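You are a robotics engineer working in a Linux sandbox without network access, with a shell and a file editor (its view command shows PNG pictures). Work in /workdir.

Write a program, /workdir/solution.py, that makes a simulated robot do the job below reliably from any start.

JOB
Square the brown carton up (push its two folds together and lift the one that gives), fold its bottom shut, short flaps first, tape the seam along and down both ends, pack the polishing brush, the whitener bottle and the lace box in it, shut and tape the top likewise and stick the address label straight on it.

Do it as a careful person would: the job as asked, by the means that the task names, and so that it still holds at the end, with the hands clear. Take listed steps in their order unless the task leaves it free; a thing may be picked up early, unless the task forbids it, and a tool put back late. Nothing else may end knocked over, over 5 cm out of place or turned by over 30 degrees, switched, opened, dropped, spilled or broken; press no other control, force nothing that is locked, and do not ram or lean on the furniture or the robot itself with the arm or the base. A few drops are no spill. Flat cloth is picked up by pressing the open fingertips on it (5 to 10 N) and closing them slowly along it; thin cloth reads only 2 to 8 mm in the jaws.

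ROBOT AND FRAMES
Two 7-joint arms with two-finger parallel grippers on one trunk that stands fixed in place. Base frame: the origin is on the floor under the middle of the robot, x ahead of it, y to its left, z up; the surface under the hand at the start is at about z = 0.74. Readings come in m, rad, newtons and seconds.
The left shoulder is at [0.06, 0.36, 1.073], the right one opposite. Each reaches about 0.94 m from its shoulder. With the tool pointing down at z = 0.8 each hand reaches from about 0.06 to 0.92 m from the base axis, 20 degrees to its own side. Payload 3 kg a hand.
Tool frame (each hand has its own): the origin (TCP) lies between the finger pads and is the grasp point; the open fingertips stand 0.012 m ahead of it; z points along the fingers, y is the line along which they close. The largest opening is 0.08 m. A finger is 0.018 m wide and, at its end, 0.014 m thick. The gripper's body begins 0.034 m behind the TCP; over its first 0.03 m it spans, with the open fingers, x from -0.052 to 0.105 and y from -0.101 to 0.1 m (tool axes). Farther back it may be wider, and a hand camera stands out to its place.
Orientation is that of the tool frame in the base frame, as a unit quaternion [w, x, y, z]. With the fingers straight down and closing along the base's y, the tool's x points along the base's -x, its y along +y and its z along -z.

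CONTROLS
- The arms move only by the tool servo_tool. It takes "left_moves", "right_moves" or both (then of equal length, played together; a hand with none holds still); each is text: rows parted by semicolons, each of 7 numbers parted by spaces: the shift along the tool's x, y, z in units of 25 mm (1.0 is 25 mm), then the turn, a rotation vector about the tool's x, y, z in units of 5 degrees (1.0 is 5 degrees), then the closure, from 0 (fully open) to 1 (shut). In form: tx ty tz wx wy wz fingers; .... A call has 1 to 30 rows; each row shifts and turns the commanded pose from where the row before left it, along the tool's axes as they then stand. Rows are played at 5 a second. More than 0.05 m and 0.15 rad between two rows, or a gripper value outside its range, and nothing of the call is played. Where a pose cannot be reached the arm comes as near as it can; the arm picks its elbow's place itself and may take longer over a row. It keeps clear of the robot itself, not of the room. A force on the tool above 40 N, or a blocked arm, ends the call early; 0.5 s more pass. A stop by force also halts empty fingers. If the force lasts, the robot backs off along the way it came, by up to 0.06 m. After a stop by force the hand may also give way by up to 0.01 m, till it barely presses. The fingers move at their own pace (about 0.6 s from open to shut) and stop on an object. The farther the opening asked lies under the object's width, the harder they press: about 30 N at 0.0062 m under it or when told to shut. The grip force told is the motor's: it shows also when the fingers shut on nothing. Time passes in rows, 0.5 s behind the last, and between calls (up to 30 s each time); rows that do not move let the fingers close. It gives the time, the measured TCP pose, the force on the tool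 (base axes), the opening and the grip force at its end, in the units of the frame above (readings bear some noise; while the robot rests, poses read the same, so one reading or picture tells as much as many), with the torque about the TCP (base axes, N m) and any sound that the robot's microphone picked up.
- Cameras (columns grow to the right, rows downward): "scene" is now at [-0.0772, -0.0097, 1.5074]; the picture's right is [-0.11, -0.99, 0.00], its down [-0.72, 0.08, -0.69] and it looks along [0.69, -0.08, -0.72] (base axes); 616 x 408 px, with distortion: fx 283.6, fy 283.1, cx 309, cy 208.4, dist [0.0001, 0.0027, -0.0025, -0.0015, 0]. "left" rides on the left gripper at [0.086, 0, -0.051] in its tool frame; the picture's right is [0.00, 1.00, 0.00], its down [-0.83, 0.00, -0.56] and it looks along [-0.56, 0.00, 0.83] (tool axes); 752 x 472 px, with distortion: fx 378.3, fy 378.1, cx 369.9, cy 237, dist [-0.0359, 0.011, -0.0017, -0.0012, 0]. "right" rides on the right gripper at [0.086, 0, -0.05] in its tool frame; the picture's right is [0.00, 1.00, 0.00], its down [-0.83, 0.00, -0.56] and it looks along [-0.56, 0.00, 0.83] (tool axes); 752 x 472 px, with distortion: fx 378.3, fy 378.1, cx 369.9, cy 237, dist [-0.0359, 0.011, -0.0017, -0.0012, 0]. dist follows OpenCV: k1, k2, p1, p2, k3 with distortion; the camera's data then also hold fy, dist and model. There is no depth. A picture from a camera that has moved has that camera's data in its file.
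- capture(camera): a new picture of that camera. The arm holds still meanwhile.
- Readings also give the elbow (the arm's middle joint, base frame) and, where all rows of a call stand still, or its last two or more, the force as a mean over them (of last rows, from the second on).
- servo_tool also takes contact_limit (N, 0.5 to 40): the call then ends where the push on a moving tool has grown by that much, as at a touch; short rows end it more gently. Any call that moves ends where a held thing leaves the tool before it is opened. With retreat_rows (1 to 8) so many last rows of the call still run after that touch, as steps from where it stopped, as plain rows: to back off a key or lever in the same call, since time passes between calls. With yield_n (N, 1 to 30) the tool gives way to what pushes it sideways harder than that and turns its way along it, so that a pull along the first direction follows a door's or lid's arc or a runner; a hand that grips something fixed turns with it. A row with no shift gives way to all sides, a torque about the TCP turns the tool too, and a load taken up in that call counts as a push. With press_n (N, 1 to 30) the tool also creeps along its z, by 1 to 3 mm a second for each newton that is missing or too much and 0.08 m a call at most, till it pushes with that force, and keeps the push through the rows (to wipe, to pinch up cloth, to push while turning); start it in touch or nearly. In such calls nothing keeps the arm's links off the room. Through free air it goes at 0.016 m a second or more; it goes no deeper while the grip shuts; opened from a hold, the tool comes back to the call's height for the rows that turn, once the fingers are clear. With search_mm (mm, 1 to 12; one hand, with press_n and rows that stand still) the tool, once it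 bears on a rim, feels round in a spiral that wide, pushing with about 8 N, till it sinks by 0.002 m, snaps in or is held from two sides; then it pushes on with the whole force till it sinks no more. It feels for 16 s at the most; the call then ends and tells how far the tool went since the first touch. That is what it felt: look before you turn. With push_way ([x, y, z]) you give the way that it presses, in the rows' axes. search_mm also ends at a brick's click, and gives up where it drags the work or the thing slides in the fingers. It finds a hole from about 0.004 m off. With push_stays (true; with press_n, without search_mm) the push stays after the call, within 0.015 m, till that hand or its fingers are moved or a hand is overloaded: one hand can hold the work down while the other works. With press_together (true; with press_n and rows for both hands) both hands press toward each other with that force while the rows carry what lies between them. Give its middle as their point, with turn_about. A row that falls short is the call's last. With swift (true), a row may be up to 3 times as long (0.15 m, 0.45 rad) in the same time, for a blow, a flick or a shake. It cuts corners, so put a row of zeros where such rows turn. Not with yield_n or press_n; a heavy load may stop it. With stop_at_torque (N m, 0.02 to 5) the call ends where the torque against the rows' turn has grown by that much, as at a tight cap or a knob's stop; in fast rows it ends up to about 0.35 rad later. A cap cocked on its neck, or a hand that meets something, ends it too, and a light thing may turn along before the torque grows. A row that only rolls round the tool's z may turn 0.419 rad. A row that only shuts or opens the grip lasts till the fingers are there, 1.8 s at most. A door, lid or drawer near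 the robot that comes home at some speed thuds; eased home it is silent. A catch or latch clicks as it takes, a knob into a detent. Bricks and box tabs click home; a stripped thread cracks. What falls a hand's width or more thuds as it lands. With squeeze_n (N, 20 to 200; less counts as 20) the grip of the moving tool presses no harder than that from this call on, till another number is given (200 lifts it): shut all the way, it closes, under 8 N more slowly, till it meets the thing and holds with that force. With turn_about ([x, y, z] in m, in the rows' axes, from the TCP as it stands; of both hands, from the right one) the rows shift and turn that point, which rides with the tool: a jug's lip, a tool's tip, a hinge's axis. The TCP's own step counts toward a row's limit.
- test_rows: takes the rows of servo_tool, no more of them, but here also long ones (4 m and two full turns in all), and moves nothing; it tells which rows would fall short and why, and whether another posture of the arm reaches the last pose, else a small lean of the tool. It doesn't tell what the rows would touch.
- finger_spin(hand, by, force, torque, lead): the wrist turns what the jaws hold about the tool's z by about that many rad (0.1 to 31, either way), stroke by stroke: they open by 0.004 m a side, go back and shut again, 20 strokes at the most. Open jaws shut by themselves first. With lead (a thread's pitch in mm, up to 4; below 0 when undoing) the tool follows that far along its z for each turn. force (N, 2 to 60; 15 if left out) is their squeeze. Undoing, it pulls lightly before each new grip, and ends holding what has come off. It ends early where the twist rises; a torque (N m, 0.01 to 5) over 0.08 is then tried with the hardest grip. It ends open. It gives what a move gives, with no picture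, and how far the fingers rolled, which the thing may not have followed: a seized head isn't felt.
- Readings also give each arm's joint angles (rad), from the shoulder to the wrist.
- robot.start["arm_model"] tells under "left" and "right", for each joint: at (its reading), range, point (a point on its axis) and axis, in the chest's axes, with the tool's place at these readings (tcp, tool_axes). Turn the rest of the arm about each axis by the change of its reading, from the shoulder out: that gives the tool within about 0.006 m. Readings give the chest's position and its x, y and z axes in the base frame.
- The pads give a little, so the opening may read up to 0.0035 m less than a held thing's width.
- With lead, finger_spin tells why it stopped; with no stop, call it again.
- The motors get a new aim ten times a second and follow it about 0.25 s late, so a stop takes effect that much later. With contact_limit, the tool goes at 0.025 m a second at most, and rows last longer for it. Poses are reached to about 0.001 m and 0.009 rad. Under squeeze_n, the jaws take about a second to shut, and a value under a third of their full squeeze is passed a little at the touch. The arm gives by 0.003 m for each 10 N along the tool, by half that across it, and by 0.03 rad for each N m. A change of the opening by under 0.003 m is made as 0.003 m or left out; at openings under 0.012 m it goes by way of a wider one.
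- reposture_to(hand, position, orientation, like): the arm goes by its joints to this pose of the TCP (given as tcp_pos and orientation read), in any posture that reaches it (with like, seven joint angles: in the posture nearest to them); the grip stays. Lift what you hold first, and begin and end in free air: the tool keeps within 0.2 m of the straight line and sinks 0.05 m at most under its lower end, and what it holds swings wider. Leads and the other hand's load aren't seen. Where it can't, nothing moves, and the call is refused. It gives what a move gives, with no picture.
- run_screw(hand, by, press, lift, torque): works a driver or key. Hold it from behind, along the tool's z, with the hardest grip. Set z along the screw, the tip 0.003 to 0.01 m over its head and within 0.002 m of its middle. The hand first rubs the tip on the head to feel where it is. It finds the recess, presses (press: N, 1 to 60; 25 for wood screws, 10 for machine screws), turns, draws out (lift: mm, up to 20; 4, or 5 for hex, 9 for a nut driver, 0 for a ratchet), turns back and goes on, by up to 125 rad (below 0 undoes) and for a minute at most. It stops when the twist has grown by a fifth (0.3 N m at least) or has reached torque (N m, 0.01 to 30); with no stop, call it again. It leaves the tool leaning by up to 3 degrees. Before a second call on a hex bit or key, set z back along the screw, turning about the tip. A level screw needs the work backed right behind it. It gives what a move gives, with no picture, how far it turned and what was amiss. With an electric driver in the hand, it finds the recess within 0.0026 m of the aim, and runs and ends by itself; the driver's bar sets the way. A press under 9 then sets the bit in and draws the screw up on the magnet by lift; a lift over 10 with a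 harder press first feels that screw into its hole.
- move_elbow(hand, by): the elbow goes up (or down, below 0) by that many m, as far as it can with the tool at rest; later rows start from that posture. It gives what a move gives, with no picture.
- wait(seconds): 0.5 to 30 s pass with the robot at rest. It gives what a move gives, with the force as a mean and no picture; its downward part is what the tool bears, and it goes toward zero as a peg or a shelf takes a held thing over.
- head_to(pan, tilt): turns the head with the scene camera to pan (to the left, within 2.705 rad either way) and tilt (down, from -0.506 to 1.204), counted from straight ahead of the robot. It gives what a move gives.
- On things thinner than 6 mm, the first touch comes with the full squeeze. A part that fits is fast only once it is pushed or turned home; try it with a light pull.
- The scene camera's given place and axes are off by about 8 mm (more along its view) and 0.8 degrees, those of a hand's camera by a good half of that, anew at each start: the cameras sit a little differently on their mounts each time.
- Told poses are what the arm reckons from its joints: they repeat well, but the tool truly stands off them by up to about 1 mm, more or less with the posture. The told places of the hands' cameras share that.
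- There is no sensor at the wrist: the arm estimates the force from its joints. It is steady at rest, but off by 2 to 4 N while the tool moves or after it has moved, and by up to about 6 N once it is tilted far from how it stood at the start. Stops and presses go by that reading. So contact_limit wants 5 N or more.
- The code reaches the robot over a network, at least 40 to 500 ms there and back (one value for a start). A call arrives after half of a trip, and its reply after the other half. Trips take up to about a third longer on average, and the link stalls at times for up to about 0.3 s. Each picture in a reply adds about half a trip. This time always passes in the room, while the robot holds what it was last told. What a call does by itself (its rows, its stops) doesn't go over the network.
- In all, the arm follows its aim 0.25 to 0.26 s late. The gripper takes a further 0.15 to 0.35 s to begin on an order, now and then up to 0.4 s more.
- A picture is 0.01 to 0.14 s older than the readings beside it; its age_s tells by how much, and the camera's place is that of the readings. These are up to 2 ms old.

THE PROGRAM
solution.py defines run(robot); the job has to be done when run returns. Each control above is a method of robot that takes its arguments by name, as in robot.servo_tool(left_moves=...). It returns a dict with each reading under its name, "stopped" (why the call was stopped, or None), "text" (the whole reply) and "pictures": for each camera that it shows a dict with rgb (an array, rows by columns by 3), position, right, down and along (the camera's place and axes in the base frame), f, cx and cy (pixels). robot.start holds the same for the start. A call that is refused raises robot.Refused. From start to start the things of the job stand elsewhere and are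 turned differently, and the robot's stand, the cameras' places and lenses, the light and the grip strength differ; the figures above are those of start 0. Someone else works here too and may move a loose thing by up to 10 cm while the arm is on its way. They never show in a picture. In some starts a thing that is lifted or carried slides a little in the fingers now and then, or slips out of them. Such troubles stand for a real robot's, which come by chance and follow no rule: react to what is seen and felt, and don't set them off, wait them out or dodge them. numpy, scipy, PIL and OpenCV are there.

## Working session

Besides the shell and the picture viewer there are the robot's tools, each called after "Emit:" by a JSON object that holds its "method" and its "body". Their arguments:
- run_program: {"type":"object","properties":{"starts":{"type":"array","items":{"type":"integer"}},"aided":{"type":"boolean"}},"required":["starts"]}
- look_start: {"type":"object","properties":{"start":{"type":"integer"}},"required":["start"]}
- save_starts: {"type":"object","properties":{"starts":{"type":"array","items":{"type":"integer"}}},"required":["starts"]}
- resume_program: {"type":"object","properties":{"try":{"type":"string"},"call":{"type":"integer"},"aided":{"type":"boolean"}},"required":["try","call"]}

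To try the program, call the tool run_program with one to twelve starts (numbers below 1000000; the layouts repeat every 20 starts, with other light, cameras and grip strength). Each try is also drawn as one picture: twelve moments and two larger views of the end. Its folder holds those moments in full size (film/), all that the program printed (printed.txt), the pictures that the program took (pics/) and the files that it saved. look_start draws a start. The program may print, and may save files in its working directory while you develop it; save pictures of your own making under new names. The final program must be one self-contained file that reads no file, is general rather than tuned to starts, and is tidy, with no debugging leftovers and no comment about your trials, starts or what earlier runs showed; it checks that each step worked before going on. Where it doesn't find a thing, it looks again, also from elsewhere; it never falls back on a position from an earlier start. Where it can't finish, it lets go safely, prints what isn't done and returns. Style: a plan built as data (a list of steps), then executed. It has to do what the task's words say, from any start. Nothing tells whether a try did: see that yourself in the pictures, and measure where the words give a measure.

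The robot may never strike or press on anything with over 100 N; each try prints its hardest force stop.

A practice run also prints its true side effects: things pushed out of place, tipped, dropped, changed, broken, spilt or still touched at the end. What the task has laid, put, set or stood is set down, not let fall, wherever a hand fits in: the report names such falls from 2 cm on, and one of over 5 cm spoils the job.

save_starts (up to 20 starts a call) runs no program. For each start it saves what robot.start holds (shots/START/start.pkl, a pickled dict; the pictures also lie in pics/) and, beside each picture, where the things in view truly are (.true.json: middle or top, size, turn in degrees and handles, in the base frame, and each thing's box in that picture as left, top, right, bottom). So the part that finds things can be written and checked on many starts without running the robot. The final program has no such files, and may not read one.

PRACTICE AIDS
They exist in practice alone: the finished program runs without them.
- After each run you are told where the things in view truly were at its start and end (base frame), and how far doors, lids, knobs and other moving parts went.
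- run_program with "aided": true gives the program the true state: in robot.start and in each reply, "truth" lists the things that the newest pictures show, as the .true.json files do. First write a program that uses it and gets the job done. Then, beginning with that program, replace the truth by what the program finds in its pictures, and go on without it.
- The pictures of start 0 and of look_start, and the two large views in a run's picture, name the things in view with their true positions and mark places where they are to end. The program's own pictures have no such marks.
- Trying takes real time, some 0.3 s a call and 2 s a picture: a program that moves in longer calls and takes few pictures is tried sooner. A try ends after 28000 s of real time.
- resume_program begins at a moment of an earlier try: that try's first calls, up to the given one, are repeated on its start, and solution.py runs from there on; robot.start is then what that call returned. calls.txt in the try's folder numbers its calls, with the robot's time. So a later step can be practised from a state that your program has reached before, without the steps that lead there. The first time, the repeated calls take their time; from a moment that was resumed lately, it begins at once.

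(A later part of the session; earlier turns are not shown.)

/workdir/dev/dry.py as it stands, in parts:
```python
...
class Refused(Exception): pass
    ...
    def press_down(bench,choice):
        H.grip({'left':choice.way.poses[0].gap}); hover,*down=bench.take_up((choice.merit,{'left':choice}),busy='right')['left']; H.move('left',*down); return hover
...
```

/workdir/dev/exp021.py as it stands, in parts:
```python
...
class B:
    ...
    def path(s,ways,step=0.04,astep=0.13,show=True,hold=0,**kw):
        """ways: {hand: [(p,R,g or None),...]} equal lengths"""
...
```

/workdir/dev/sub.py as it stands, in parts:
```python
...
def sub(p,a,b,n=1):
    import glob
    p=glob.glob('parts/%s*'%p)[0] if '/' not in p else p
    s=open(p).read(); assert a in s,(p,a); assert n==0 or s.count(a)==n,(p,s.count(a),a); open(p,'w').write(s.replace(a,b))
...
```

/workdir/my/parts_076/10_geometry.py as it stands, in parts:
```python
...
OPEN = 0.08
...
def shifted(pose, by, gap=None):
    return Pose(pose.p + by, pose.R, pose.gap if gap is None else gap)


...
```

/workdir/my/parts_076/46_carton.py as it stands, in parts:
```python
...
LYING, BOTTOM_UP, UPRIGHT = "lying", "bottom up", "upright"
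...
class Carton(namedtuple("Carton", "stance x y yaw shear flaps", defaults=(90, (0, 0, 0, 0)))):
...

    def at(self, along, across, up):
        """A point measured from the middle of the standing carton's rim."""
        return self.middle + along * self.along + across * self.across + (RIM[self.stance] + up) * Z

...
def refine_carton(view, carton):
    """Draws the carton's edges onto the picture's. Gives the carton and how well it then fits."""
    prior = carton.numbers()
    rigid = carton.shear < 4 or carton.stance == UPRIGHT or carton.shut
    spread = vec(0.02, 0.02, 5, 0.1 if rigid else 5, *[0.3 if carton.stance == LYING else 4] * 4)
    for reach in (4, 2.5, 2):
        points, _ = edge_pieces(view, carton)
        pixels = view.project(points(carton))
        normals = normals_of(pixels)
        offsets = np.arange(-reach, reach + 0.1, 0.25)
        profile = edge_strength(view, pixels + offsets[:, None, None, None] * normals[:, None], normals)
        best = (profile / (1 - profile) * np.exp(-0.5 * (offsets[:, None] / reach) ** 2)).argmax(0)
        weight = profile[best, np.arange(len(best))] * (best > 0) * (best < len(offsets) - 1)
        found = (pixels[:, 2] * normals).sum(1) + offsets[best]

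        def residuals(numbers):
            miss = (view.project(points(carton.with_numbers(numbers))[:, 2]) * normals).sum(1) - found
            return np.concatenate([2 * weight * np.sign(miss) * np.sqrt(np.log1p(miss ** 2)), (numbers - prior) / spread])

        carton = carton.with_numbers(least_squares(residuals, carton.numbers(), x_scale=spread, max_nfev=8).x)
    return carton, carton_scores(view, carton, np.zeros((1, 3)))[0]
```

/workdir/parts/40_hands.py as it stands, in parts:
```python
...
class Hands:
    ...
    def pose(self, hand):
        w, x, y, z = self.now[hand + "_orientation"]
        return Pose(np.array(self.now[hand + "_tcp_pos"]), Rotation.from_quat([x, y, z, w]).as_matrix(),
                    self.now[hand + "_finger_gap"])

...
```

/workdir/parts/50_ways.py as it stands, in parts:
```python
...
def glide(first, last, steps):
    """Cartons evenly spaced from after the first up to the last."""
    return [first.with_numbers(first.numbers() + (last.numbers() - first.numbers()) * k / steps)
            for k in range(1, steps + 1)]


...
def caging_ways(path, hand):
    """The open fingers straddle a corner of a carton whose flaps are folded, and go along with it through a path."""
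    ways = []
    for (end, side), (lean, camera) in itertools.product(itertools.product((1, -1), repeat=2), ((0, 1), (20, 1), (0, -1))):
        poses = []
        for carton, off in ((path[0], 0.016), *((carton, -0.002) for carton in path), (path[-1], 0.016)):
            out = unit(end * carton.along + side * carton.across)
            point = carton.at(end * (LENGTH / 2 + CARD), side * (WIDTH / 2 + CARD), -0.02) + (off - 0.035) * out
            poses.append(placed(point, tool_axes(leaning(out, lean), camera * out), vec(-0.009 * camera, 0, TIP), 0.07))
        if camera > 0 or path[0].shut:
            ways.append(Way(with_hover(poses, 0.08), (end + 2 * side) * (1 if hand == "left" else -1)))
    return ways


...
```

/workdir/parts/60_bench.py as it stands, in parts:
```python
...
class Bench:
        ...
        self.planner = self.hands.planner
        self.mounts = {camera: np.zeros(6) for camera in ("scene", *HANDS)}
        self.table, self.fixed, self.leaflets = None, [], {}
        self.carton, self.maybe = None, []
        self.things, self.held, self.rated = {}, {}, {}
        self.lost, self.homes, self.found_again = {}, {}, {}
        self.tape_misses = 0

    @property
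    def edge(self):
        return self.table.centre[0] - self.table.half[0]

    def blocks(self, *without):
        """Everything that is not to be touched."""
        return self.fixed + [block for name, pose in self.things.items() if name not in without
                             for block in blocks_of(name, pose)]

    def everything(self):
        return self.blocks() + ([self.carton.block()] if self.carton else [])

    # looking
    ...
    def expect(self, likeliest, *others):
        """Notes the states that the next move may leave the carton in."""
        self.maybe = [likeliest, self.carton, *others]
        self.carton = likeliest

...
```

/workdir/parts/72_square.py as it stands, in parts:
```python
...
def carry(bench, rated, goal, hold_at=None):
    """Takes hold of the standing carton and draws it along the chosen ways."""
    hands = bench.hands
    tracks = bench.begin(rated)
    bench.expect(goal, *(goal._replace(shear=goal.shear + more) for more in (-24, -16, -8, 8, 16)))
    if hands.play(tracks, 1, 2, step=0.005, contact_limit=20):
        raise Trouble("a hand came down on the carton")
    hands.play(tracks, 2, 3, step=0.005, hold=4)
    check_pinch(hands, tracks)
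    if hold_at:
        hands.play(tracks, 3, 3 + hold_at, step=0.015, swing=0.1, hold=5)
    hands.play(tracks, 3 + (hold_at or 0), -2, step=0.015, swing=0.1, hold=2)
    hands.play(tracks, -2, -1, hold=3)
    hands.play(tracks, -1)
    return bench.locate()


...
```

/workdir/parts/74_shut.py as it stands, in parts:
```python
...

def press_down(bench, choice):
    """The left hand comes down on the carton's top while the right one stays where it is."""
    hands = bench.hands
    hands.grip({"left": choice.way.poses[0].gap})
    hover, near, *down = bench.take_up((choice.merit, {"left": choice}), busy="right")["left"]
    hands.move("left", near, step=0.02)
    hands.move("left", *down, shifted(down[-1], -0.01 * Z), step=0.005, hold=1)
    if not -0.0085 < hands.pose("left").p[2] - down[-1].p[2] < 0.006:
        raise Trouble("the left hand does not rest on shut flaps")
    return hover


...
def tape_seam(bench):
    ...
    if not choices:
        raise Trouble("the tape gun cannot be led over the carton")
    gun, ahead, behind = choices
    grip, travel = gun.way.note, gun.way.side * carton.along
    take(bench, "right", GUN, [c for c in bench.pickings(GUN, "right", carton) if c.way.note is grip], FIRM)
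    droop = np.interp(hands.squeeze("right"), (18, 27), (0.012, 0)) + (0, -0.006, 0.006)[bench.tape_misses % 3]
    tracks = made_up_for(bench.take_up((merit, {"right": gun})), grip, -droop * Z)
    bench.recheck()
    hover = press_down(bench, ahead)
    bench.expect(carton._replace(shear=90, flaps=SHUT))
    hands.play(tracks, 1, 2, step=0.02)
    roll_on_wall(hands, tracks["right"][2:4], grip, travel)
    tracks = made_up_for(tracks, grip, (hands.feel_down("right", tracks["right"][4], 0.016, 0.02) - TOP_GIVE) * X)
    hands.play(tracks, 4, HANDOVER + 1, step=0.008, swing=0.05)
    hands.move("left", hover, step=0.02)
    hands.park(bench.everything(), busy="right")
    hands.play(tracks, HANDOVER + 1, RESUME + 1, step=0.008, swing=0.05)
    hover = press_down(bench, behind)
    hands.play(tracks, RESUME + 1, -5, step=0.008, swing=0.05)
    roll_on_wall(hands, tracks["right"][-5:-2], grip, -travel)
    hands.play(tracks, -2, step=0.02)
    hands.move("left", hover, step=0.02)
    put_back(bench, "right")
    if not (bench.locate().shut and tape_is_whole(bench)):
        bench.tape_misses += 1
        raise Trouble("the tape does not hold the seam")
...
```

```bash
cd /workdir && grep -nE "hardest press" runs/086_start99/log.txt | head -1 | cut -c1-300; sed -n '505,566p' runs/086_start99/log.txt | cut -c1-250 | grep -vE "capture|head_to|OTHER POST" | sed -E 's/l p\[[^]]*\] F\[[^]]*\] g[0-9.]+\/[0-9]+ //' | cut -c1-230
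```

```text
564:1715.0 servo_tool {'right_moves': 6, 'contact_limit': 8} l p[0.3994, 0.5199, 1.22] F[0.9, 0.9, 0.3] g0.0/7 r p[0.5938, -0.2417, 0.7814] F[-4.9, 2.7, -3.2] g42.0/19 T[-0.04, -0.16, -0.14] ['the right wrist leant on something, up to 46 N', 'hardest press of base, trunk or arm so far: 45 N', 'stopp
1631.9 reposture_to {'hand': 'right'} r p[0.5363, -0.0422, 0.879] F[-1.5, 1.3, 1.4] g0.0/22  []
1631.9 test_rows {'right_moves': 1} l pNone FNone g0.0/0 r pNone FNone g0.0/0  ['every row is in reach']
1634.2 servo_tool {'right_moves': 3} r p[0.5363, -0.0422, 0.8789] F[-1.5, 1.4, 1.5] g72.1/0 T[-0.25, -0.3, 0.13] []
1636.8 servo_tool {'right_moves': 4} r p[0.5397, -0.0428, 0.8242] F[-1.9, 0.2, 2.0] g72.1/0 T[-0.08, -0.21, -0.04] []
1640.0 servo_tool {'right_moves': 12, 'contact_limit': 10} r p[0.5395, -0.0428, 0.7691] F[-0.8, 1.9, 1.4] g72.1/0 T[-0.23, -0.12, 0.18] []
1643.5 servo_tool {'right_moves': 7, 'squeeze_n': 20} r p[0.5397, -0.0431, 0.7692] F[-0.6, 1.7, 1.7] g42.0/18 T[-0.15, -0.17, 0.04] []
1645.9 servo_tool {'right_moves': 8} r p[0.5398, -0.0431, 0.8788] F[0.5, 0.6, -2.2] g42.0/18 T[-0.04, 0.0, -0.03] []
1647.7 reposture_to {'hand': 'right'} r p[0.465, 0.0435, 0.9926] F[1.1, 3.2, 0.8] g42.0/18  []
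1649.3 reposture_to {'hand': 'right'} r p[0.5956, -0.2674, 0.9985] F[-0.4, 3.2, 0.3] g42.0/18  []
1650.6 reposture_to {'hand': 'right'} r p[0.5952, -0.266, 0.999] F[-0.3, 2.3, 0.5] g42.0/18  []
1651.9 reposture_to {'hand': 'right'} r p[0.5952, -0.266, 0.999] F[-0.4, 2.1, 0.4] g42.0/18  []
1653.2 reposture_to {'hand': 'right'} r p[0.5952, -0.266, 0.999] F[-0.6, 2.2, 0.5] g42.0/18  []
FAILED 6 pack t=1653 Trouble('the arms found no free way') ['pack:2424', 'begin:1663', 'take_up:1658', 'take_up:611', 'fail:440']
#= 6 pack t=1653 real 50 cpu 2 upright 0.6067 -0.2706 yaw 65.7 sh 98.0 fl [-2.  4.  6. -3.] | [0.689, -0.307, 0.792] -112.0/90 LW=88 brush [0.61, -0.273, 0.991]/156.0/10 bottle [0.693, 0.112, 0.775]/93.0/0
1655.2 servo_tool {'left_moves': 1, 'right_moves': 1} r p[0.5952, -0.2661, 0.999] F[-0.5, 2.1, 0.3] g42.0/18 T[-0.13, -0.16, 0.03] []
1656.9 wait {'seconds': 1} r p[0.5951, -0.2661, 0.999] F[-0.5, 2.0, 0.3] g42.0/18  []
1658.7 reposture_to {'hand': 'right'} r p[0.5341, 0.1227, 1.2356] F[-0.1, 3.3, -1.1] g42.0/18  []
1661.1 reposture_to {'hand': 'right'} r p[0.5395, -0.0423, 0.8794] F[0.0, 1.0, -0.2] g42.0/17  []
1661.1 test_rows {'right_moves': 1} l pNone FNone g0.0/0 r pNone FNone g0.0/0  ['every row is in reach']
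1663.8 servo_tool {'right_moves': 5} r p[0.54, -0.0431, 0.7892] F[1.0, 2.3, 0.3] g42.0/18 T[-0.28, -0.02, 0.13] []
1665.1 servo_tool {'right_moves': 3} r p[0.5396, -0.043, 0.7754] F[0.5, 1.8, 0.1] g42.0/18 T[-0.06, -0.13, -0.01] []
1667.2 servo_tool {'right_moves': 7} r p[0.5397, -0.0431, 0.7693] F[1.0, 1.8, 2.1] g42.0/18 T[-0.2, 0.0, 0.07] []
1669.2 servo_tool {'right_moves': 4} r p[0.5396, -0.0431, 0.7693] F[0.5, 1.8, 1.2] g72.1/0 T[-0.17, -0.05, 0.09] []
1670.9 servo_tool {'right_moves': 5} r p[0.5394, -0.043, 0.8793] F[0.9, 1.9, 1.4] g72.1/0 T[-0.21, -0.01, -0.02] []
1673.5 reposture_to {'hand': 'right'} r p[0.6213, -0.1235, 1.2164] F[0.0, 1.9, 0.9] g72.1/0  []
1677.1 reposture_to {'hand': 'right'} r p[0.4001, -0.5203, 1.22] F[0.6, 0.9, 0.7] g72.1/0  []
## 6 need
#= 6 need t=1677 real 0 cpu 0 upright 0.6066 -0.2708 yaw 65.7 sh 98.0 fl [-2.  5.  6. -3.] | [0.689, -0.307, 0.792] -112.0/90  
## 6 make_room
#= 6 make_room t=1677 real 1 cpu 1 upright 0.6066 -0.2708 yaw 65.7 sh 98.0 fl [-2.  5.  6. -3.] | [0.689, -0.307, 0.792] -112.0/90  
## 6 pack
1680.9 reposture_to {'hand': 'right'} r p[0.5304, -0.2906, 1.2734] F[-0.1, -0.5, 0.4] g72.1/0  []
1683.7 reposture_to {'hand': 'right'} r p[0.5397, -0.0428, 0.8786] F[-1.1, 2.2, 0.8] g72.1/0  []
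1683.7 test_rows {'right_moves': 1} l pNone FNone g0.0/0 r pNone FNone g0.0/0  ['every row is in reach']
1685.2 servo_tool {'right_moves': 3} r p[0.5398, -0.0432, 0.8788] F[-1.2, 2.6, 1.0] g72.1/0 T[-0.31, -0.17, 0.07] []
1687.8 servo_tool {'right_moves': 4} r p[0.5389, -0.0438, 0.8236] F[-0.1, 1.4, 0.8] g72.1/0 T[-0.24, -0.02, 0.02] []
1690.9 servo_tool {'right_moves': 12, 'contact_limit': 10} r p[0.5392, -0.0438, 0.7686] F[0.9, -0.8, 1.8] g72.1/0 T[0.01, 0.02, -0.03] []
1694.2 servo_tool {'right_moves': 7, 'squeeze_n': 20} r p[0.5391, -0.0437, 0.7687] F[1.1, -1.0, 1.8] g42.0/19 T[0.04, -0.01, -0.03] []
1696.5 servo_tool {'right_moves': 8} r p[0.5391, -0.0445, 0.8792] F[-0.3, 2.1, -0.4] g42.0/19 T[-0.23, -0.17, 0.01] []
1698.0 reposture_to {'hand': 'right'} r p[0.5795, 0.096, 0.9953] F[-0.4, 0.8, -0.7] g42.0/19  []
1700.6 reposture_to {'hand': 'right'} r p[0.5953, -0.2648, 0.9988] F[0.5, 0.3, -1.1] g42.0/18  []
1700.6 test_rows {'right_moves': 9} l pNone FNone g0.0/0 r pNone FNone g0.0/0  ['every row is in reach']
1702.9 servo_tool {'right_moves': 3} r p[0.5955, -0.2657, 0.9986] F[0.0, 0.4, -0.9] g42.0/18 T[-0.17, -0.05, 0.03] []
1710.4 servo_tool {'right_moves': 30} r p[0.5952, -0.2289, 0.8034] F[0.0, 1.1, -1.3] g42.0/18 T[-0.05, -0.1, -0.08] []
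1713.1 servo_tool {'right_moves': 10, 'contact_limit': 12} r p[0.5902, -0.2407, 0.7824] F[0.1, 1.1, -1.7] g42.0/19 T[-0.04, -0.07, 0.05] []
1715.0 servo_tool {'right_moves': 6, 'contact_limit': 8} r p[0.5938, -0.2417, 0.7814] F[-4.9, 2.7, -3.2] g42.0/19 T[-0.04, -0.16, -0.14] ['the right wrist leant on something, up to 46 N', 'hardest pre
FAILED 6 pack t=1715 Trouble('stopped in row 6 (right hand): the arm was blocked (hand on something outside); the commanded pose is now the measured one') ['pack:2427', 'play:452', 'follow:432', 'fail:440']
```

```bash
cd /workdir && cat dev/sub.py && cat mk.py make.sh && cat dev/run.py
```

```text
import os; os.chdir('/workdir')
def sub(p,a,b,n=1):
    import glob
    p=glob.glob('parts/%s*'%p)[0] if '/' not in p else p
    s=open(p).read(); assert a in s,(p,a); assert n==0 or s.count(a)==n,(p,s.count(a),a); open(p,'w').write(s.replace(a,b))
def between(p,a,b,new):
    import glob
    p=glob.glob('parts/%s*'%p)[0]; s=open(p).read(); i=s.index(a); j=s.index(b,i) if b else len(s); open(p,'w').write(s[:i]+new+s[j:])
#!/usr/bin/env python3
# mk.py [from RUN] FIRST LAST [retry] [extra.py] : development solution.py
import sys,glob,re,py_compile,os
os.chdir('/workdir'); a=sys.argv[1:]; state='None'
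if a[0]=='from':
    run=glob.glob('runs/%s*'%a[1])[0]; a=a[2:]
    state=open(glob.glob(run+'/**/state%02d.txt'%int(a[0]),recursive=True)[0]).read(); t=eval(state)['t']
    L=[l for l in open(run+'/calls.txt') if re.search(r'(?<![\d.])%s(?!\d)'%re.escape('%.1f'%t),l[:40])]
    print(run,t,[l[:60] for l in L])
src=''.join(open(f).read() for f in sorted(glob.glob('parts/[0-8]*.py')))+open('dev/run.py').read()
src+='\nFIRST,LAST,RETRY=%s,%s,%s\nSTATE=%s\n'%(a[0],a[1],'retry' in a,state)
for x in a[2:]:
    if x.endswith('.py'): src+=open(x).read()
open('solution.py','w').write(src); py_compile.compile('solution.py',doraise=True)
#!/bin/sh
# usage: make.sh extra...   concatenates parts and extras into solution.py
cd /workdir && cat parts/[0-8]*.py "$@" > solution.py && python3 -m py_compile solution.py


# ---- development harness
import pickle,base64,time,traceback,json
np.set_printoptions(precision=3,suppress=True,linewidth=200)
class Proxy:
    def __init__(s,r): s.r=r; s.start=r.start; s.Refused=r.Refused; s.T={}; s.q={}; s.log=open('log.txt','w'); s.ql=open('joints.txt','w'); s.t=r.start.get('time_s',0)
    def __getattr__(s,n):
        f=getattr(s.r,n)
        def g(**k):
            try: o=f(**k)
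            except s.Refused as e: print('REFUSED',n,{a:np.round(b,3) if isinstance(b,list) else b for a,b in k.items()},'from',s.q.get(k.get('hand')),e,file=s.log,flush=True); raise
            s.q={h:o.get(h+'_joint angles',s.q.get(h)) for h in HANDS}
            if 'like' in k and np.abs(np.array(k['like'])-s.q[k['hand']]).max()>0.05: print('OTHER POSTURE',np.round(k['like'],2),s.q[k['hand']],file=s.log)
            s.t=o.get('time_s',s.t)
            if n!='capture': print(n,s.t,s.q,file=s.ql,flush=True)
            if o.get('truth'): s.T={t['name']:t for t in o['truth']}
            extra=[l for l in o['text'].split('\n') if l and not l.startswith(("left","right","chest","head","time_s","truth","stops so far"))]
            print('%.1f'%s.t,n,{a:(b.count(';')+1 if isinstance(b,str) and 'moves' in a else b) for a,b in k.items() if a not in('position','orientation','like')},*('%s p%s F%s g%.1f/%.0f'%(h[0],o.get(h+'_tcp_pos'),o.get(h+'_contact_force'),1000*o.get(h+'_finger_gap',0),o.get(h+'_grasp_force',0)) for h in HANDS if n!='capture'),'T%s'%o.get('right_torque') if n=='servo_tool' else '',str(extra)[:300] if n!='capture' else brief(s.T)+''.join(' GUN %s %s'%(t['centre'],t.get('tilt')) for t in o.get('truth',[]) if t['name']=='red tape gun' and t['centre'][2]>0.9),file=s.log,flush=True)
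            return o
        return g
def brief(T):
    c=T.get("brown carton",{})
    return '%s %s/%s '%(c.get('centre'),c.get('yaw'),c.get('tilt'))+" ".join("".join(w[0] for w in n.split()[2:]).upper()+"=%.0f"%t["now"] for n,t in T.items() if ("flap" in n and abs(t["now"])>2) or "left wall" in n)
def goods(T): return ' '.join('%s %s/%s/%s'%(n.split()[-1],t.get('centre'),t.get('yaw'),t.get('tilt',0)) for n,t in T.items() if n.split()[-1] in('box','brush','bottle','gun'))
def cs(c): return c and '%s %.4f %.4f yaw %.1f sh %.1f fl %s'%(c.stance,c.x,c.y,c.yaw,c.shear,np.round(c.flaps))
def plain(v):
    if isinstance(v,tuple) and hasattr(v,'_fields'): return ('NT',type(v).__name__,[plain(x) for x in v])
    if isinstance(v,np.ndarray): return ('A',v.tolist())
    if isinstance(v,dict): return {k:plain(x) for k,x in v.items()}
    if isinstance(v,list): return [plain(x) for x in v]
    if isinstance(v,tuple): return ('T',[plain(x) for x in v])
    if isinstance(v,np.generic): return v.item()
    return v
def unplain(v):
    if isinstance(v,tuple): return globals()[v[1]](*map(unplain,v[2])) if v[0]=='NT' else np.array(v[1]) if v[0]=='A' else tuple(map(unplain,v[1]))
    if isinstance(v,dict): return {k:unplain(x) for k,x in v.items()}
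    if isinstance(v,list): return [unplain(x) for x in v]
    return v
def save(b,k):
    st={a:v for a,v in vars(b).items() if a not in('robot','hands','planner','rated','found_again')}
    open('state%02d.txt'%k,'w').write(repr(dict(t=b.robot.t,bench=plain(st),aim=plain(b.hands.aim),load=plain(b.hands.load),model=b.robot.start['arm_model'])))
def restore(robot,S):
    robot.start['arm_model']=S['model']
    if 'left_tcp_pos' not in robot.start or 'chest position' not in robot.start: robot.start.update(robot.wait(seconds=0.5))
    b=Bench(robot); vars(b).update(unplain(S["bench"])); b.hands.aim=unplain(S['aim'])
    b.hands.load={h:(np.array(l[0]).reshape(-1,3),np.array(l[1])) for h,l in unplain(S['load']).items()}
    return b
_View=View.__init__
def _view(self,picture,mount,balls,n=[0]):
    _View(self,picture,mount,balls); n[0]+=1
    pickle.dump(({k:(cv2.imencode('.png',v)[1] if k=='rgb' else v) for k,v in picture.items()},mount.copy(),balls),open('view%03d.pkl'%n[0],'wb'))
View.__init__=_view
def name_of(act): return act.__name__ if hasattr(act,'__name__') else act.func.__name__
def run(robot):
    robot=Proxy(robot)
    b=restore(robot,STATE) if STATE else Bench(robot)
    def logged(k,act):
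        def g(b):
            t0,c0=time.time(),time.process_time()
            print('##',k,name_of(act),file=robot.log,flush=True)
            try: act(b)
            except Exception as e:
                msg=('FAILED',k,name_of(act),'t=%.0f'%robot.t,repr(e)[:200],[f'{f.name}:{f.lineno}' for f in traceback.extract_tb(e.__traceback__)][1:6])
                print(*msg); print(*msg,file=robot.log,flush=True); robot.capture(camera='scene'); raise
            finally: print('#=',k,name_of(act),'t=%.0f real %.0f cpu %.0f'%(robot.t,time.time()-t0,time.process_time()-c0),cs(b.carton),'|',brief(robot.T),goods(robot.T) if name_of(act)=='pack' else '',file=robot.log,flush=True)
        return g
    for k,(text,acts) in list(enumerate(PLAN))[FIRST:LAST]:
        acts=[logged(k,a) for a in acts]
        try: ok=carry_out(b,text,acts) if RETRY else ([a(b) for a in acts],True)[1]
        except Exception as e: ok=False; print(repr(e)[:200],[f'{f.name}:{f.lineno}' for f in traceback.extract_tb(e.__traceback__)][-3:])
        if not ok: print('GAVE UP at',k,text); return
        save(b,k+1)
    print('ALL DONE',cs(b.carton),'|',brief(robot.T))
```

```bash
cd /workdir && python3 - <<'EOF'
exec(open('dev/sub.py').read())
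sub('46','''    def at(self, along, across, up):''','''    @property
    def taped(self):
        return self.stance == UPRIGHT or self.shut

    def at(self, along, across, up):''')
sub('46','''    rigid = carton.shear < 4 or carton.stance == UPRIGHT or carton.shut
''','''    rigid = carton.shear < 4 or carton.taped
''')
sub('72','''    bench.expect(goal, *(goal._replace(shear=goal.shear + more) for more in (-24, -16, -8, 8, 16)))
''','''    bench.expect(goal, *(glide(bench.carton, goal, 4)[:-1] if goal.taped else
                         (goal._replace(shear=goal.shear + more) for more in (-24, -16, -8, 8, 16))))
''')
sub('50','''        if camera > 0 or path[0].shut:
''','''        poses[-1] = poses[-1]._replace(gap=OPEN)
        if camera > 0 or path[0].shut:
''')
sub('74','def press_down(bench, choice):','def press_down(bench, choice, depth):')
sub('74','shifted(down[-1], -0.01 * Z), step=0.005, hold=1)','shifted(down[-1], -depth * Z), step=0.005, hold=1)')
sub('74','if not -0.0085 < hands.pose("left").p[2] - down[-1].p[2] < 0.006:','if not 0.0015 - depth < hands.pose("left").p[2] - down[-1].p[2] < 0.006:')
sub('74','press_down(bench, ahead)','press_down(bench, ahead, 0.01)')
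sub('74','press_down(bench, behind)','press_down(bench, behind, 0.013)')
EOF
./mk.py 0 13 retry && echo built
```

```text
built
```

Emit:
{"method": "run_program", "body": {"starts": [120,121,124,127,128,130,132,136,137,138,139,135], "aided": true}}

```text
start 120: the program ran to its end; ended at 1228 s after 545 calls; force stops 1, the hardest at 40 N; side effects: none; picture: runs/087_start120/film.png
truly, at the start (base frame, m): brown carton middle [0.524, -0.224, 0.742], turned -93.0 degrees; polishing brush middle [0.652, 0.187, 0.759], turned 19.0 degrees; brown carton inside top [0.48, -0.221, 0.828], turned -93.0 degrees; whitener bottle middle [0.524, -0.025, 0.775], turned 173.0 degrees; lace box middle [0.528, 0.1, 0.755], turned 117.0 degrees; address label middle [0.703, 0.03, 0.815], turned -77.0 degrees; brown carton left bottom flap middle [0.436, -0.184, 0.749], turned to 0.0 degrees (shut 90.0, open 0.0); brown carton front bottom flap middle [0.43, -0.218, 0.742], turned to 0.0 degrees (shut 90.0, open 0.0); brown carton left wall middle [0.526, -0.189, 0.749], turned to 2.0 degrees (shut 90.0, open 0.0); brown carton back bottom flap middle [0.421, -0.388, 0.752], turned to 0.0 degrees (shut 90.0, open 0.0); brown carton back wall middle [0.514, -0.393, 0.752], turned to 178.0 degrees (shut 90.0, open 0.0); brown carton left top flap middle [0.616, -0.194, 0.749], turned to 0.0 degrees (shut 90.0, open 0.0); brown carton front top flap middle [0.618, -0.229, 0.742], turned to 0.0 degrees (shut 90.0, open 0.0); brown carton back top flap middle [0.608, -0.399, 0.752], turned to 0.0 degrees (shut 90.0, open 0.0); label feeder middle [0.728, 0.036, 0.777], turned -77.0 degrees; steel rod middle [0.605, 0.302, 0.762], turned 0.0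 degrees
truly, at the end (base frame, m): brown carton middle [0.47, -0.138, 0.792], turned 33.0 degrees; address label middle [0.501, -0.176, 0.845], turned 123.0 degrees
truly, parts that move: brown carton left bottom flap turns from 90 (shut) to 0 (open) degrees: 0 at the start, -0.4 to 156 on the way, 89.7 at the end; brown carton front bottom flap turns from 90 (shut) to 0 (open) degrees: 0 at the start, 0 to 90.4 on the way, 90.2 at the end; brown carton left wall turns from 90 (shut) to 0 (open) degrees: 2 at the start, 2 to 134.2 on the way, 87.7 at the end; brown carton back bottom flap turns from 90 (shut) to 0 (open) degrees: 0 at the start, -5.8 to 90.3 on the way, 90.2 at the end; brown carton back wall turns from 90 (shut) to 0 (open) degrees: 178 at the start, 45.8 to 178 on the way, 92.3 at the end; brown carton left top flap turns from 90 (shut) to 0 (open) degrees: 0 at the start, -1.4 to 153.4 on the way, 93 at the end; brown carton front top flap turns from 90 (shut) to 0 (open) degrees: 0 at the start, -1.2 to 90.4 on the way, 90.3 at the end; brown carton back top flap turns from 90 (shut) to 0 (open) degrees: 0 at the start, -1.5 to 90.4 on the way, 90.3 at the end
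FAILED 3 tape_seam t=348 Trouble('stopped in row 5 (right hand): the held thing left the tool; the commanded pose is now the measured one') ['tape_seam:2307', 'take:1758', 'shift:458', 'move:455', 'follow:432']
Trouble while trying to tape the bottom: stopped in row 5 (right hand): the held thing left the tool; the commanded pose is now the measured one
The tape gun has slipped out of the right hand.
FAILED 6 pack t=652 Trouble('the left hand missed the polishing brush') ['pack:2428', 'lift_aside:1791', 'take:1755']
Trouble while trying to pack the polishing brush: the left hand missed the polishing brush
FAILED 7 pack t=748 Trouble('stopped in row 8 (right hand): the held thing left the tool; the commanded pose is now the measured one') ['pack:2429', 'take:1758', 'shift:458', 'move:455', 'follow:432']
Trouble while trying to pack the whitener bottle: stopped in row 8 (right hand): the held thing left the tool; the commanded pose is now the measured one
The whitener bottle has slipped out of the right hand.
FAILED 10 peel_label t=1084 Trouble('stopped in row 1 (right hand): the force on the tool passed its limit at 40 N (the readings are from after the stop); the commanded pose is now the measured one') ['peel_label:2474', 'play:452', 'follow:432', 'fail:440']
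Trouble while trying to lay the label on: stopped in row 1 (right hand): the force on the tool passed its limit at 40 N (the readings are from after the stop); the commanded pose is now the measured one
ALL DONE upright 0.5195 -0.2109 yaw -146.5 sh 90.2 fl [90. 90. 90. 90.] | [0.47, -0.138, 0.792] 33.0/90

start 121: the program ran to its end; ended at 1420 s after 822 calls; force stops 0; side effects: none; picture: runs/087_start121/film.png
truly, at the start (base frame, m): brown carton middle [0.48, -0.065, 0.742], turned -90.0 degrees; polishing brush middle [0.415, 0.125, 0.759], turned 0.0 degrees; brown carton inside top [0.435, -0.065, 0.828], turned -90.0 degrees; whitener bottle middle [0.387, 0.207, 0.775], turned 10.0 degrees; lace box middle [0.353, 0.321, 0.755], turned 67.0 degrees; address label middle [0.59, 0.18, 0.815], turned -90.0 degrees; label feeder middle [0.616, 0.18, 0.777], turned -90.0 degrees; brown carton back top flap middle [0.574, -0.235, 0.752], turned to 0.0 degrees (shut 90.0, open 0.0); leaflet middle [0.849, -0.15, 0.873], turned -90.0 degrees; steel rod middle [0.505, 0.452, 0.762], turned 0.0 degrees; brown carton front top flap middle [0.574, -0.065, 0.742], turned to 0.0 degrees (shut 90.0, open 0.0); brown carton left top flap middle [0.57, -0.03, 0.749], turned to 0.0 degrees (shut 90.0, open 0.0); brown carton back wall middle [0.48, -0.235, 0.752], turned to 178.0 degrees (shut 90.0, open 0.0); steel rod middle [0.505, 0.486, 0.762], turned 0.0 degrees; brown carton left wall middle [0.48, -0.03, 0.749], turned to 2.0 degrees (shut 90.0, open 0.0); steel rod middle [0.505, 0.52, 0.762], turned 0.0 degrees
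truly, at the end (base frame, m): brown carton middle [0.464, -0.134, 0.876], turned -138.0 degrees; polishing brush middle [0.415, 0.125, 0.759], turned 0.0 degrees; brown carton inside top [0.521, -0.199, 0.921], turned -138.0 degrees; whitener bottle middle [0.387, 0.207, 0.775], turned 10.0 degrees; lace box middle [0.353, 0.321, 0.755], turned 67.0 degrees; address label middle [0.59, 0.18, 0.815], turned -90.0 degrees; brown carton right bottom flap middle [0.461, -0.254, 0.921], turned to 93.3 degrees (shut 90.0, open 0.0); brown carton right wall middle [0.428, -0.282, 0.876], turned to 87.7 degrees (shut 90.0, open 0.0); brown carton back bottom flap middle [0.545, -0.236, 0.927], turned to 90.3 degrees (shut 90.0, open 0.0)
truly, parts that move: brown carton back top flap turns from 90 (shut) to 0 (open) degrees: 0 at the start, -0.1 to 3 on the way, 1.2 at the end; brown carton front top flap turns from 90 (shut) to 0 (open) degrees: 0 at the start, -1.4 to 2.8 on the way, 0.3 at the end; brown carton left top flap turns from 90 (shut) to 0 (open) degrees: 0 at the start, -1.3 to 0 on the way, -1.2 at the end; brown carton back wall turns from 90 (shut) to 0 (open) degrees: 178 at the start, 45.2 to 178 on the way, 92.3 at the end; brown carton left wall turns from 90 (shut) to 0 (open) degrees: 2 at the start, 2 to 134.8 on the way, 87.7 at the end; brown carton left bottom flap turns from 90 (shut) to 0 (open) degrees: 0 at the start, -0.3 to 155.8 on the way, 94.2 at the end; brown carton front bottom flap turns from 90 (shut) to 0 (open) degrees: 0 at the start, 0 to 90.4 on the way, 90.4 at the end; brown carton back bottom flap turns from 90 (shut) to 0 (open) degrees: 0 at the start, -5.4 to 90.4 on the way, 90.3 at the end
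FAILED 3 tape_seam t=259 Trouble('stopped in row 6 (right hand): the held thing left the tool; the commanded pose is now the measured one') ['tape_seam:2307', 'take:1758', 'shift:458', 'move:455', 'follow:432']
Trouble while trying to tape the bottom: stopped in row 6 (right hand): the held thing left the tool; the commanded pose is now the measured one
The tape gun has slipped out of the right hand.
FAILED 3 tape_seam t=415 Trouble('the tape does not hold the seam') ['tape_seam:2328']
Trouble while trying to tape the bottom: the tape does not hold the seam
FAILED 3 tape_seam t=574 Trouble('the tape does not hold the seam') ['tape_seam:2328']
Trouble while trying to tape the bottom: the tape does not hold the seam
FAILED 3 tape_seam t=732 Trouble('the tape does not hold the seam') ['tape_seam:2328']
Trouble while trying to tape the bottom: the tape does not hold the seam
FAILED 3 tape_seam t=874 Trouble('the tape does not hold the seam') ['tape_seam:2328']
Trouble while trying to tape the bottom: the tape does not hold the seam
FAILED 3 tape_seam t=1025 Trouble('the tape does not hold the seam') ['tape_seam:2328']
Trouble while trying to tape the bottom: the tape does not hold the seam
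FAILED 3 tape_seam t=1055 Trouble('stopped (right hand): the held thing left the tool; the commanded pose is now the measured one') ['tape_seam:2309', 'take_up:1663', 'take_up:609', '<genexpr>:609', 'swing:558']
Trouble while trying to tape the bottom: stopped (right hand): the held thing left the tool; the commanded pose is now the measured one
The tape gun has slipped out of the right hand.
FAILED 3 tape_seam t=1215 Trouble('the tape does not hold the seam') ['tape_seam:2328']
Trouble while trying to tape the bottom: the tape does not hold the seam
FAILED 3 tape_seam t=1241 Trouble('stopped in row 6 (right hand): the held thing left the tool; the commanded pose is now the measured one') ['tape_seam:2307', 'take:1758', 'shift:458', 'move:455', 'follow:432']
Trouble while trying to tape the bottom: stopped in row 6 (right hand): the held thing left the tool; the commanded pose is now the measured one
The tape gun has slipped out of the right hand.
FAILED 3 tape_seam t=1414 Trouble('the tape does not hold the seam') ['tape_seam:2328']
Trouble while trying to tape the bottom: the tape does not hold the seam
GAVE UP at 3 tape the bottom

start 124: the program ran to its end; ended at 1095 s after 535 calls; force stops 1, the hardest at 42 N; side effects: none; picture: runs/087_start124/film.png
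truly, at the start (base frame, m): polishing brush middle [0.375, 0.137, 0.759], turned 168.0 degrees; brown carton inside top [0.385, -0.065, 0.828], turned -90.0 degrees; whitener bottle middle [0.444, 0.233, 0.775], turned 16.0 degrees; lace box middle [0.348, 0.26, 0.755], turned -9.0 degrees; address label middle [0.54, 0.18, 0.815], turned -90.0 degrees; leaflet middle [0.799, -0.15, 0.873], turned -90.0 degrees; label feeder middle [0.566, 0.18, 0.777], turned -90.0 degrees; brown carton back top flap middle [0.524, -0.235, 0.752], turned to 0.0 degrees (shut 90.0, open 0.0); brown carton front top flap middle [0.524, -0.065, 0.742], turned to 0.0 degrees (shut 90.0, open 0.0); steel rod middle [0.455, 0.452, 0.762], turned 0.0 degrees; brown carton back wall middle [0.43, -0.235, 0.752], turned to 178.0 degrees (shut 90.0, open 0.0); brown carton left top flap middle [0.52, -0.03, 0.749], turned to 0.0 degrees (shut 90.0, open 0.0); steel rod middle [0.455, 0.486, 0.762], turned 0.0 degrees; steel rod middle [0.455, 0.52, 0.762], turned 0.0 degrees; brown carton left wall middle [0.43, -0.03, 0.749], turned to 2.0 degrees (shut 90.0, open 0.0); steel rod middle [0.455, 0.554, 0.762], turned 0.0 degrees
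truly, at the end (base frame, m): brown carton middle [0.391, -0.137, 0.792], turned 41.0 degrees; address label middle [0.418, -0.176, 0.845], turned -49.0 degrees
truly, parts that move: brown carton back top flap turns from 90 (shut) to 0 (open) degrees: 0 at the start, -1.5 to 90.4 on the way, 90.3 at the end; brown carton front top flap turns from 90 (shut) to 0 (open) degrees: 0 at the start, -1.2 to 90.5 on the way, 90.4 at the end; brown carton back wall turns from 90 (shut) to 0 (open) degrees: 178 at the start, 45.6 to 178 on the way, 88.3 at the end; brown carton left top flap turns from 90 (shut) to 0 (open) degrees: 0 at the start, -1.3 to 154.9 on the way, 93.8 at the end; brown carton left wall turns from 90 (shut) to 0 (open) degrees: 2 at the start, 2 to 134.4 on the way, 91.7 at the end; brown carton left bottom flap turns from 90 (shut) to 0 (open) degrees: 0 at the start, -0.1 to 157.3 on the way, 89.9 at the end; brown carton front bottom flap turns from 90 (shut) to 0 (open) degrees: 0 at the start, 0 to 90.4 on the way, 90.3 at the end; brown carton back bottom flap turns from 90 (shut) to 0 (open) degrees: 0 at the start, -5.3 to 90.4 on the way, 90 at the end
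FAILED 10 peel_label t=950 Trouble('stopped in row 2 (left hand): the force on the tool passed its limit at 42 N (the readings are from after the stop); the commanded pose is now the measured one') ['peel_label:2474', 'play:452', 'follow:432', 'fail:440']
Trouble while trying to lay the label on: stopped in row 2 (left hand): the force on the tool passed its limit at 42 N (the readings are from after the stop); the commanded pose is now the measured one
ALL DONE upright 0.4454 -0.2048 yaw -139.4 sh 90.0 fl [90. 90. 90. 90.] | [0.391, -0.137, 0.792] 41.0/90

start 127: the program ran to its end; ended at 1234 s after 502 calls; force stops 0; side effects: none; picture: runs/087_start127/film.png
truly, at the start (base frame, m): polishing brush middle [0.479, 0.145, 0.759], turned 65.0 degrees; brown carton inside top [0.364, -0.123, 0.828], turned -68.0 degrees; whitener bottle middle [0.589, -0.016, 0.775], turned -87.0 degrees; lace box middle [0.353, 0.158, 0.755], turned 115.0 degrees; address label middle [0.619, 0.15, 0.815], turned -65.0 degrees; label feeder middle [0.642, 0.161, 0.777], turned -65.0 degrees; brown carton back top flap middle [0.557, -0.228, 0.752], turned to 0.0 degrees (shut 90.0, open 0.0); brown carton back wall middle [0.47, -0.263, 0.752], turned to 178.0 degrees (shut 90.0, open 0.0); leaflet middle [0.836, -0.228, 0.873], turned -92.0 degrees; brown carton back bottom flap middle [0.383, -0.299, 0.752], turned to 0.0 degrees (shut 90.0, open 0.0); steel rod middle [0.505, 0.402, 0.762], turned 0.0 degrees; red tape gun middle [0.552, -0.536, 0.769], turned 5.0 degrees; brown carton front top flap middle [0.492, -0.07, 0.742], turned to 0.0 degrees (shut 90.0, open 0.0); steel rod middle [0.505, 0.436, 0.762], turned 0.0 degrees; brown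 carton left top flap middle [0.475, -0.039, 0.749], turned to 0.0 degrees (shut 90.0, open 0.0); steel rod middle [0.505, 0.47, 0.762], turned 0.0 degrees
truly, at the end (base frame, m): brown carton middle [0.412, -0.136, 0.792], turned 40.0 degrees; address label middle [0.434, -0.179, 0.845], turned -51.0 degrees
truly, parts that move: brown carton back top flap turns from 90 (shut) to 0 (open) degrees: 0 at the start, -1.5 to 90.4 on the way, 90.3 at the end; brown carton back wall turns from 90 (shut) to 0 (open) degrees: 178 at the start, 45.5 to 178 on the way, 87.9 at the end; brown carton back bottom flap turns from 90 (shut) to 0 (open) degrees: 0 at the start, -5.6 to 90.4 on the way, 90.2 at the end; brown carton front top flap turns from 90 (shut) to 0 (open) degrees: 0 at the start, -0.8 to 90.4 on the way, 90.3 at the end; brown carton left top flap turns from 90 (shut) to 0 (open) degrees: 0 at the start, -1.4 to 157 on the way, 95.2 at the end; brown carton left wall turns from 90 (shut) to 0 (open) degrees: 2 at the start, 2 to 134.5 on the way, 92.1 at the end; brown carton left bottom flap turns from 90 (shut) to 0 (open) degrees: 0 at the start, -0.2 to 153.1 on the way, 89.9 at the end; brown carton front bottom flap turns from 90 (shut) to 0 (open) degrees: 0 at the start, 0 to 90.4 on the way, 90.3 at the end
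ALL DONE upright 0.4634 -0.2061 yaw -140.5 sh 89.9 fl [90. 90. 90. 90.] | [0.412, -0.136, 0.792] 40.0/90

start 128: the program ran to its end; ended at 1371 s after 646 calls; force stops 0; side effects: wj polisher on the floor; picture: runs/087_start128/film.png
truly, at the start (base frame, m): brown carton middle [0.516, -0.218, 0.742], turned -120.0 degrees; polishing brush middle [0.345, 0.028, 0.759], turned 106.0 degrees; brown carton inside top [0.478, -0.196, 0.828], turned -120.0 degrees; whitener bottle middle [0.498, 0.219, 0.775], turned 147.0 degrees; lace box middle [0.309, 0.172, 0.755], turned -71.0 degrees; address label middle [0.489, 0.024, 0.815], turned -91.0 degrees; label feeder middle [0.515, 0.024, 0.777], turned -91.0 degrees; brown carton back top flap middle [0.513, -0.412, 0.752], turned to 0.0 degrees (shut 90.0, open 0.0); brown carton front top flap middle [0.597, -0.265, 0.742], turned to 0.0 degrees (shut 90.0, open 0.0); brown carton left top flap middle [0.612, -0.232, 0.749], turned to 0.0 degrees (shut 90.0, open 0.0); brown carton back wall middle [0.431, -0.365, 0.752], turned to 178.0 degrees (shut 90.0, open 0.0); brown carton left wall middle [0.534, -0.187, 0.749], turned to 2.0 degrees (shut 90.0, open 0.0); leaflet middle [0.817, -0.237, 0.873], turned -89.0 degrees; steel rod middle [0.455, 0.352, 0.762], turned 0.0 degrees; brown carton left bottom flap middle [0.456, -0.143, 0.749], turned to 0.0 degrees (shut 90.0, open 0.0); brown carton back bottom flap middle [0.35, -0.318, 0.752], turned to 0.0 degrees (shut 90.0, open 0.0)
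truly, at the end (base frame, m): brown carton middle [0.436, -0.178, 0.792], turned 40.0 degrees; brown carton inside top [0.492, -0.245, 0.748], turned 40.0 degrees; whitener bottle middle [0.498, 0.219, 0.775], turned 147.0 degrees; lace box middle [0.489, -0.205, 0.761], turned -49.0 degrees; address label middle [0.489, 0.024, 0.815], turned -91.0 degrees; brown carton back top flap middle [0.553, -0.307, 0.886], turned to 0.1 degrees (shut 90.0, open 0.0); brown carton left top flap middle [0.401, -0.322, 0.882], turned to -1.2 degrees (shut 90.0, open 0.0); brown carton back wall middle [0.553, -0.307, 0.792], turned to 92.3 degrees (shut 90.0, open 0.0); brown carton left wall middle [0.401, -0.321, 0.792], turned to 87.7 degrees (shut 90.0, open 0.0); brown carton right top flap middle [0.587, -0.164, 0.882], turned to 0.3 degrees (shut 90.0, open 0.0); brown carton front top flap middle [0.436, -0.178, 0.886], turned to -0.6 degrees (shut 90.0, open 0.0); red tape gun middle [0.433, -0.611, 0.769], turned 16.0 degrees; brown carton back bottom flap middle [0.525, -0.274, 0.742], turned to 90.3 degrees (shut 90.0, open 0.0); brown carton left bottom flap middle [0.433, -0.292, 0.747], turned to 91.6 degrees (shut 90.0, open 0.0); brown carton right wall middle [0.587, -0.164, 0.792], turned to 87.7 degrees (shut 90.0, open 0.0); brown carton right bottom flap middle [0.555, -0.193, 0.746], turned to 90.0 degrees (shut 90.0, open 0.0)
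truly, parts that move: brown carton back top flap turns from 90 (shut) to 0 (open) degrees: 0 at the start, 0 to 0.9 on the way, 0.1 at the end; brown carton front top flap turns from 90 (shut) to 0 (open) degrees: 0 at the start, -0.6 to 2.9 on the way, -0.6 at the end; brown carton left top flap turns from 90 (shut) to 0 (open) degrees: 0 at the start, -1.2 to 0 on the way, -1.2 at the end; brown carton back wall turns from 90 (shut) to 0 (open) degrees: 178 at the start, 45 to 178 on the way, 92.3 at the end; brown carton left wall turns from 90 (shut) to 0 (open) degrees: 2 at the start, 2 to 135 on the way, 87.7 at the end; brown carton left bottom flap turns from 90 (shut) to 0 (open) degrees: 0 at the start, -0.5 to 154.8 on the way, 91.6 at the end; brown carton back bottom flap turns from 90 (shut) to 0 (open) degrees: 0 at the start, -5.9 to 90.3 on the way, 90.3 at the end; brown carton front bottom flap turns from 90 (shut) to 0 (open) degrees: 0 at the start, 0 to 90.4 on the way, 90.3 at the end
FAILED 6 pack t=795 Trouble('stopped (right hand): the held thing left the tool; the commanded pose is now the measured one') ['pack:2430', 'begin:1668', 'take_up:1663', 'take_up:609', '<genexpr>:609']
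Trouble while trying to pack the polishing brush: stopped (right hand): the held thing left the tool; the commanded pose is now the measured one
The polishing brush has slipped out of the right hand.
FAILED 6 need t=852 Trouble('the polishing brush is not to be found') ['need:1885']
Trouble while trying to pack the polishing brush: the polishing brush is not to be found
FAILED 6 need t=911 Trouble('the polishing brush is not to be found') ['need:1885']
Trouble while trying to pack the polishing brush: the polishing brush is not to be found
FAILED 6 need t=968 Trouble('the polishing brush is not to be found') ['need:1885']
Trouble while trying to pack the polishing brush: the polishing brush is not to be found
FAILED 6 need t=1025 Trouble('the polishing brush is not to be found') ['need:1885']
Trouble while trying to pack the polishing brush: the polishing brush is not to be found
FAILED 6 need t=1082 Trouble('the polishing brush is not to be found') ['need:1885']
Trouble while trying to pack the polishing brush: the polishing brush is not to be found
FAILED 6 need t=1138 Trouble('the polishing brush is not to be found') ['need:1885']
Trouble while trying to pack the polishing brush: the polishing brush is not to be found
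FAILED 6 need t=1195 Trouble('the polishing brush is not to be found') ['need:1885']
Trouble while trying to pack the polishing brush: the polishing brush is not to be found
FAILED 6 need t=1254 Trouble('the polishing brush is not to be found') ['need:1885']
Trouble while trying to pack the polishing brush: the polishing brush is not to be found
FAILED 6 need t=1313 Trouble('the polishing brush is not to be found') ['need:1885']
Trouble while trying to pack the polishing brush: the polishing brush is not to be found
GAVE UP at 6 pack the polishing brush

start 130: the program ran to its end; ended at 1124 s after 549 calls; force stops 0; side effects: none; picture: runs/087_start130/film.png
truly, at the start (base frame, m): brown carton middle [0.476, -0.184, 0.742], turned -82.0 degrees; polishing brush middle [0.421, -0.002, 0.759], turned 163.0 degrees; brown carton inside top [0.432, -0.191, 0.828], turned -82.0 degrees; whitener bottle middle [0.309, 0.099, 0.775], turned -123.0 degrees; lace box middle [0.399, 0.187, 0.755], turned -77.0 degrees; address label middle [0.506, 0.139, 0.815], turned -100.0 degrees; label feeder middle [0.531, 0.135, 0.777], turned -100.0 degrees; brown carton back top flap middle [0.593, -0.339, 0.752], turned to 0.0 degrees (shut 90.0, open 0.0); brown carton back wall middle [0.5, -0.353, 0.752], turned to 178.0 degrees (shut 90.0, open 0.0); leaflet middle [0.796, -0.187, 0.873], turned -82.0 degrees; steel rod middle [0.455, 0.352, 0.762], turned 0.0 degrees; brown carton front top flap middle [0.569, -0.171, 0.742], turned to 0.0 degrees (shut 90.0, open 0.0); brown carton back bottom flap middle [0.407, -0.366, 0.752], turned to 0.0 degrees (shut 90.0, open 0.0); red tape gun middle [0.475, -0.545, 0.769], turned -1.0 degrees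; brown carton left top flap middle [0.56, -0.137, 0.749], turned to 0.0 degrees (shut 90.0, open 0.0); steel rod middle [0.455, 0.386, 0.762], turned 0.0 degrees
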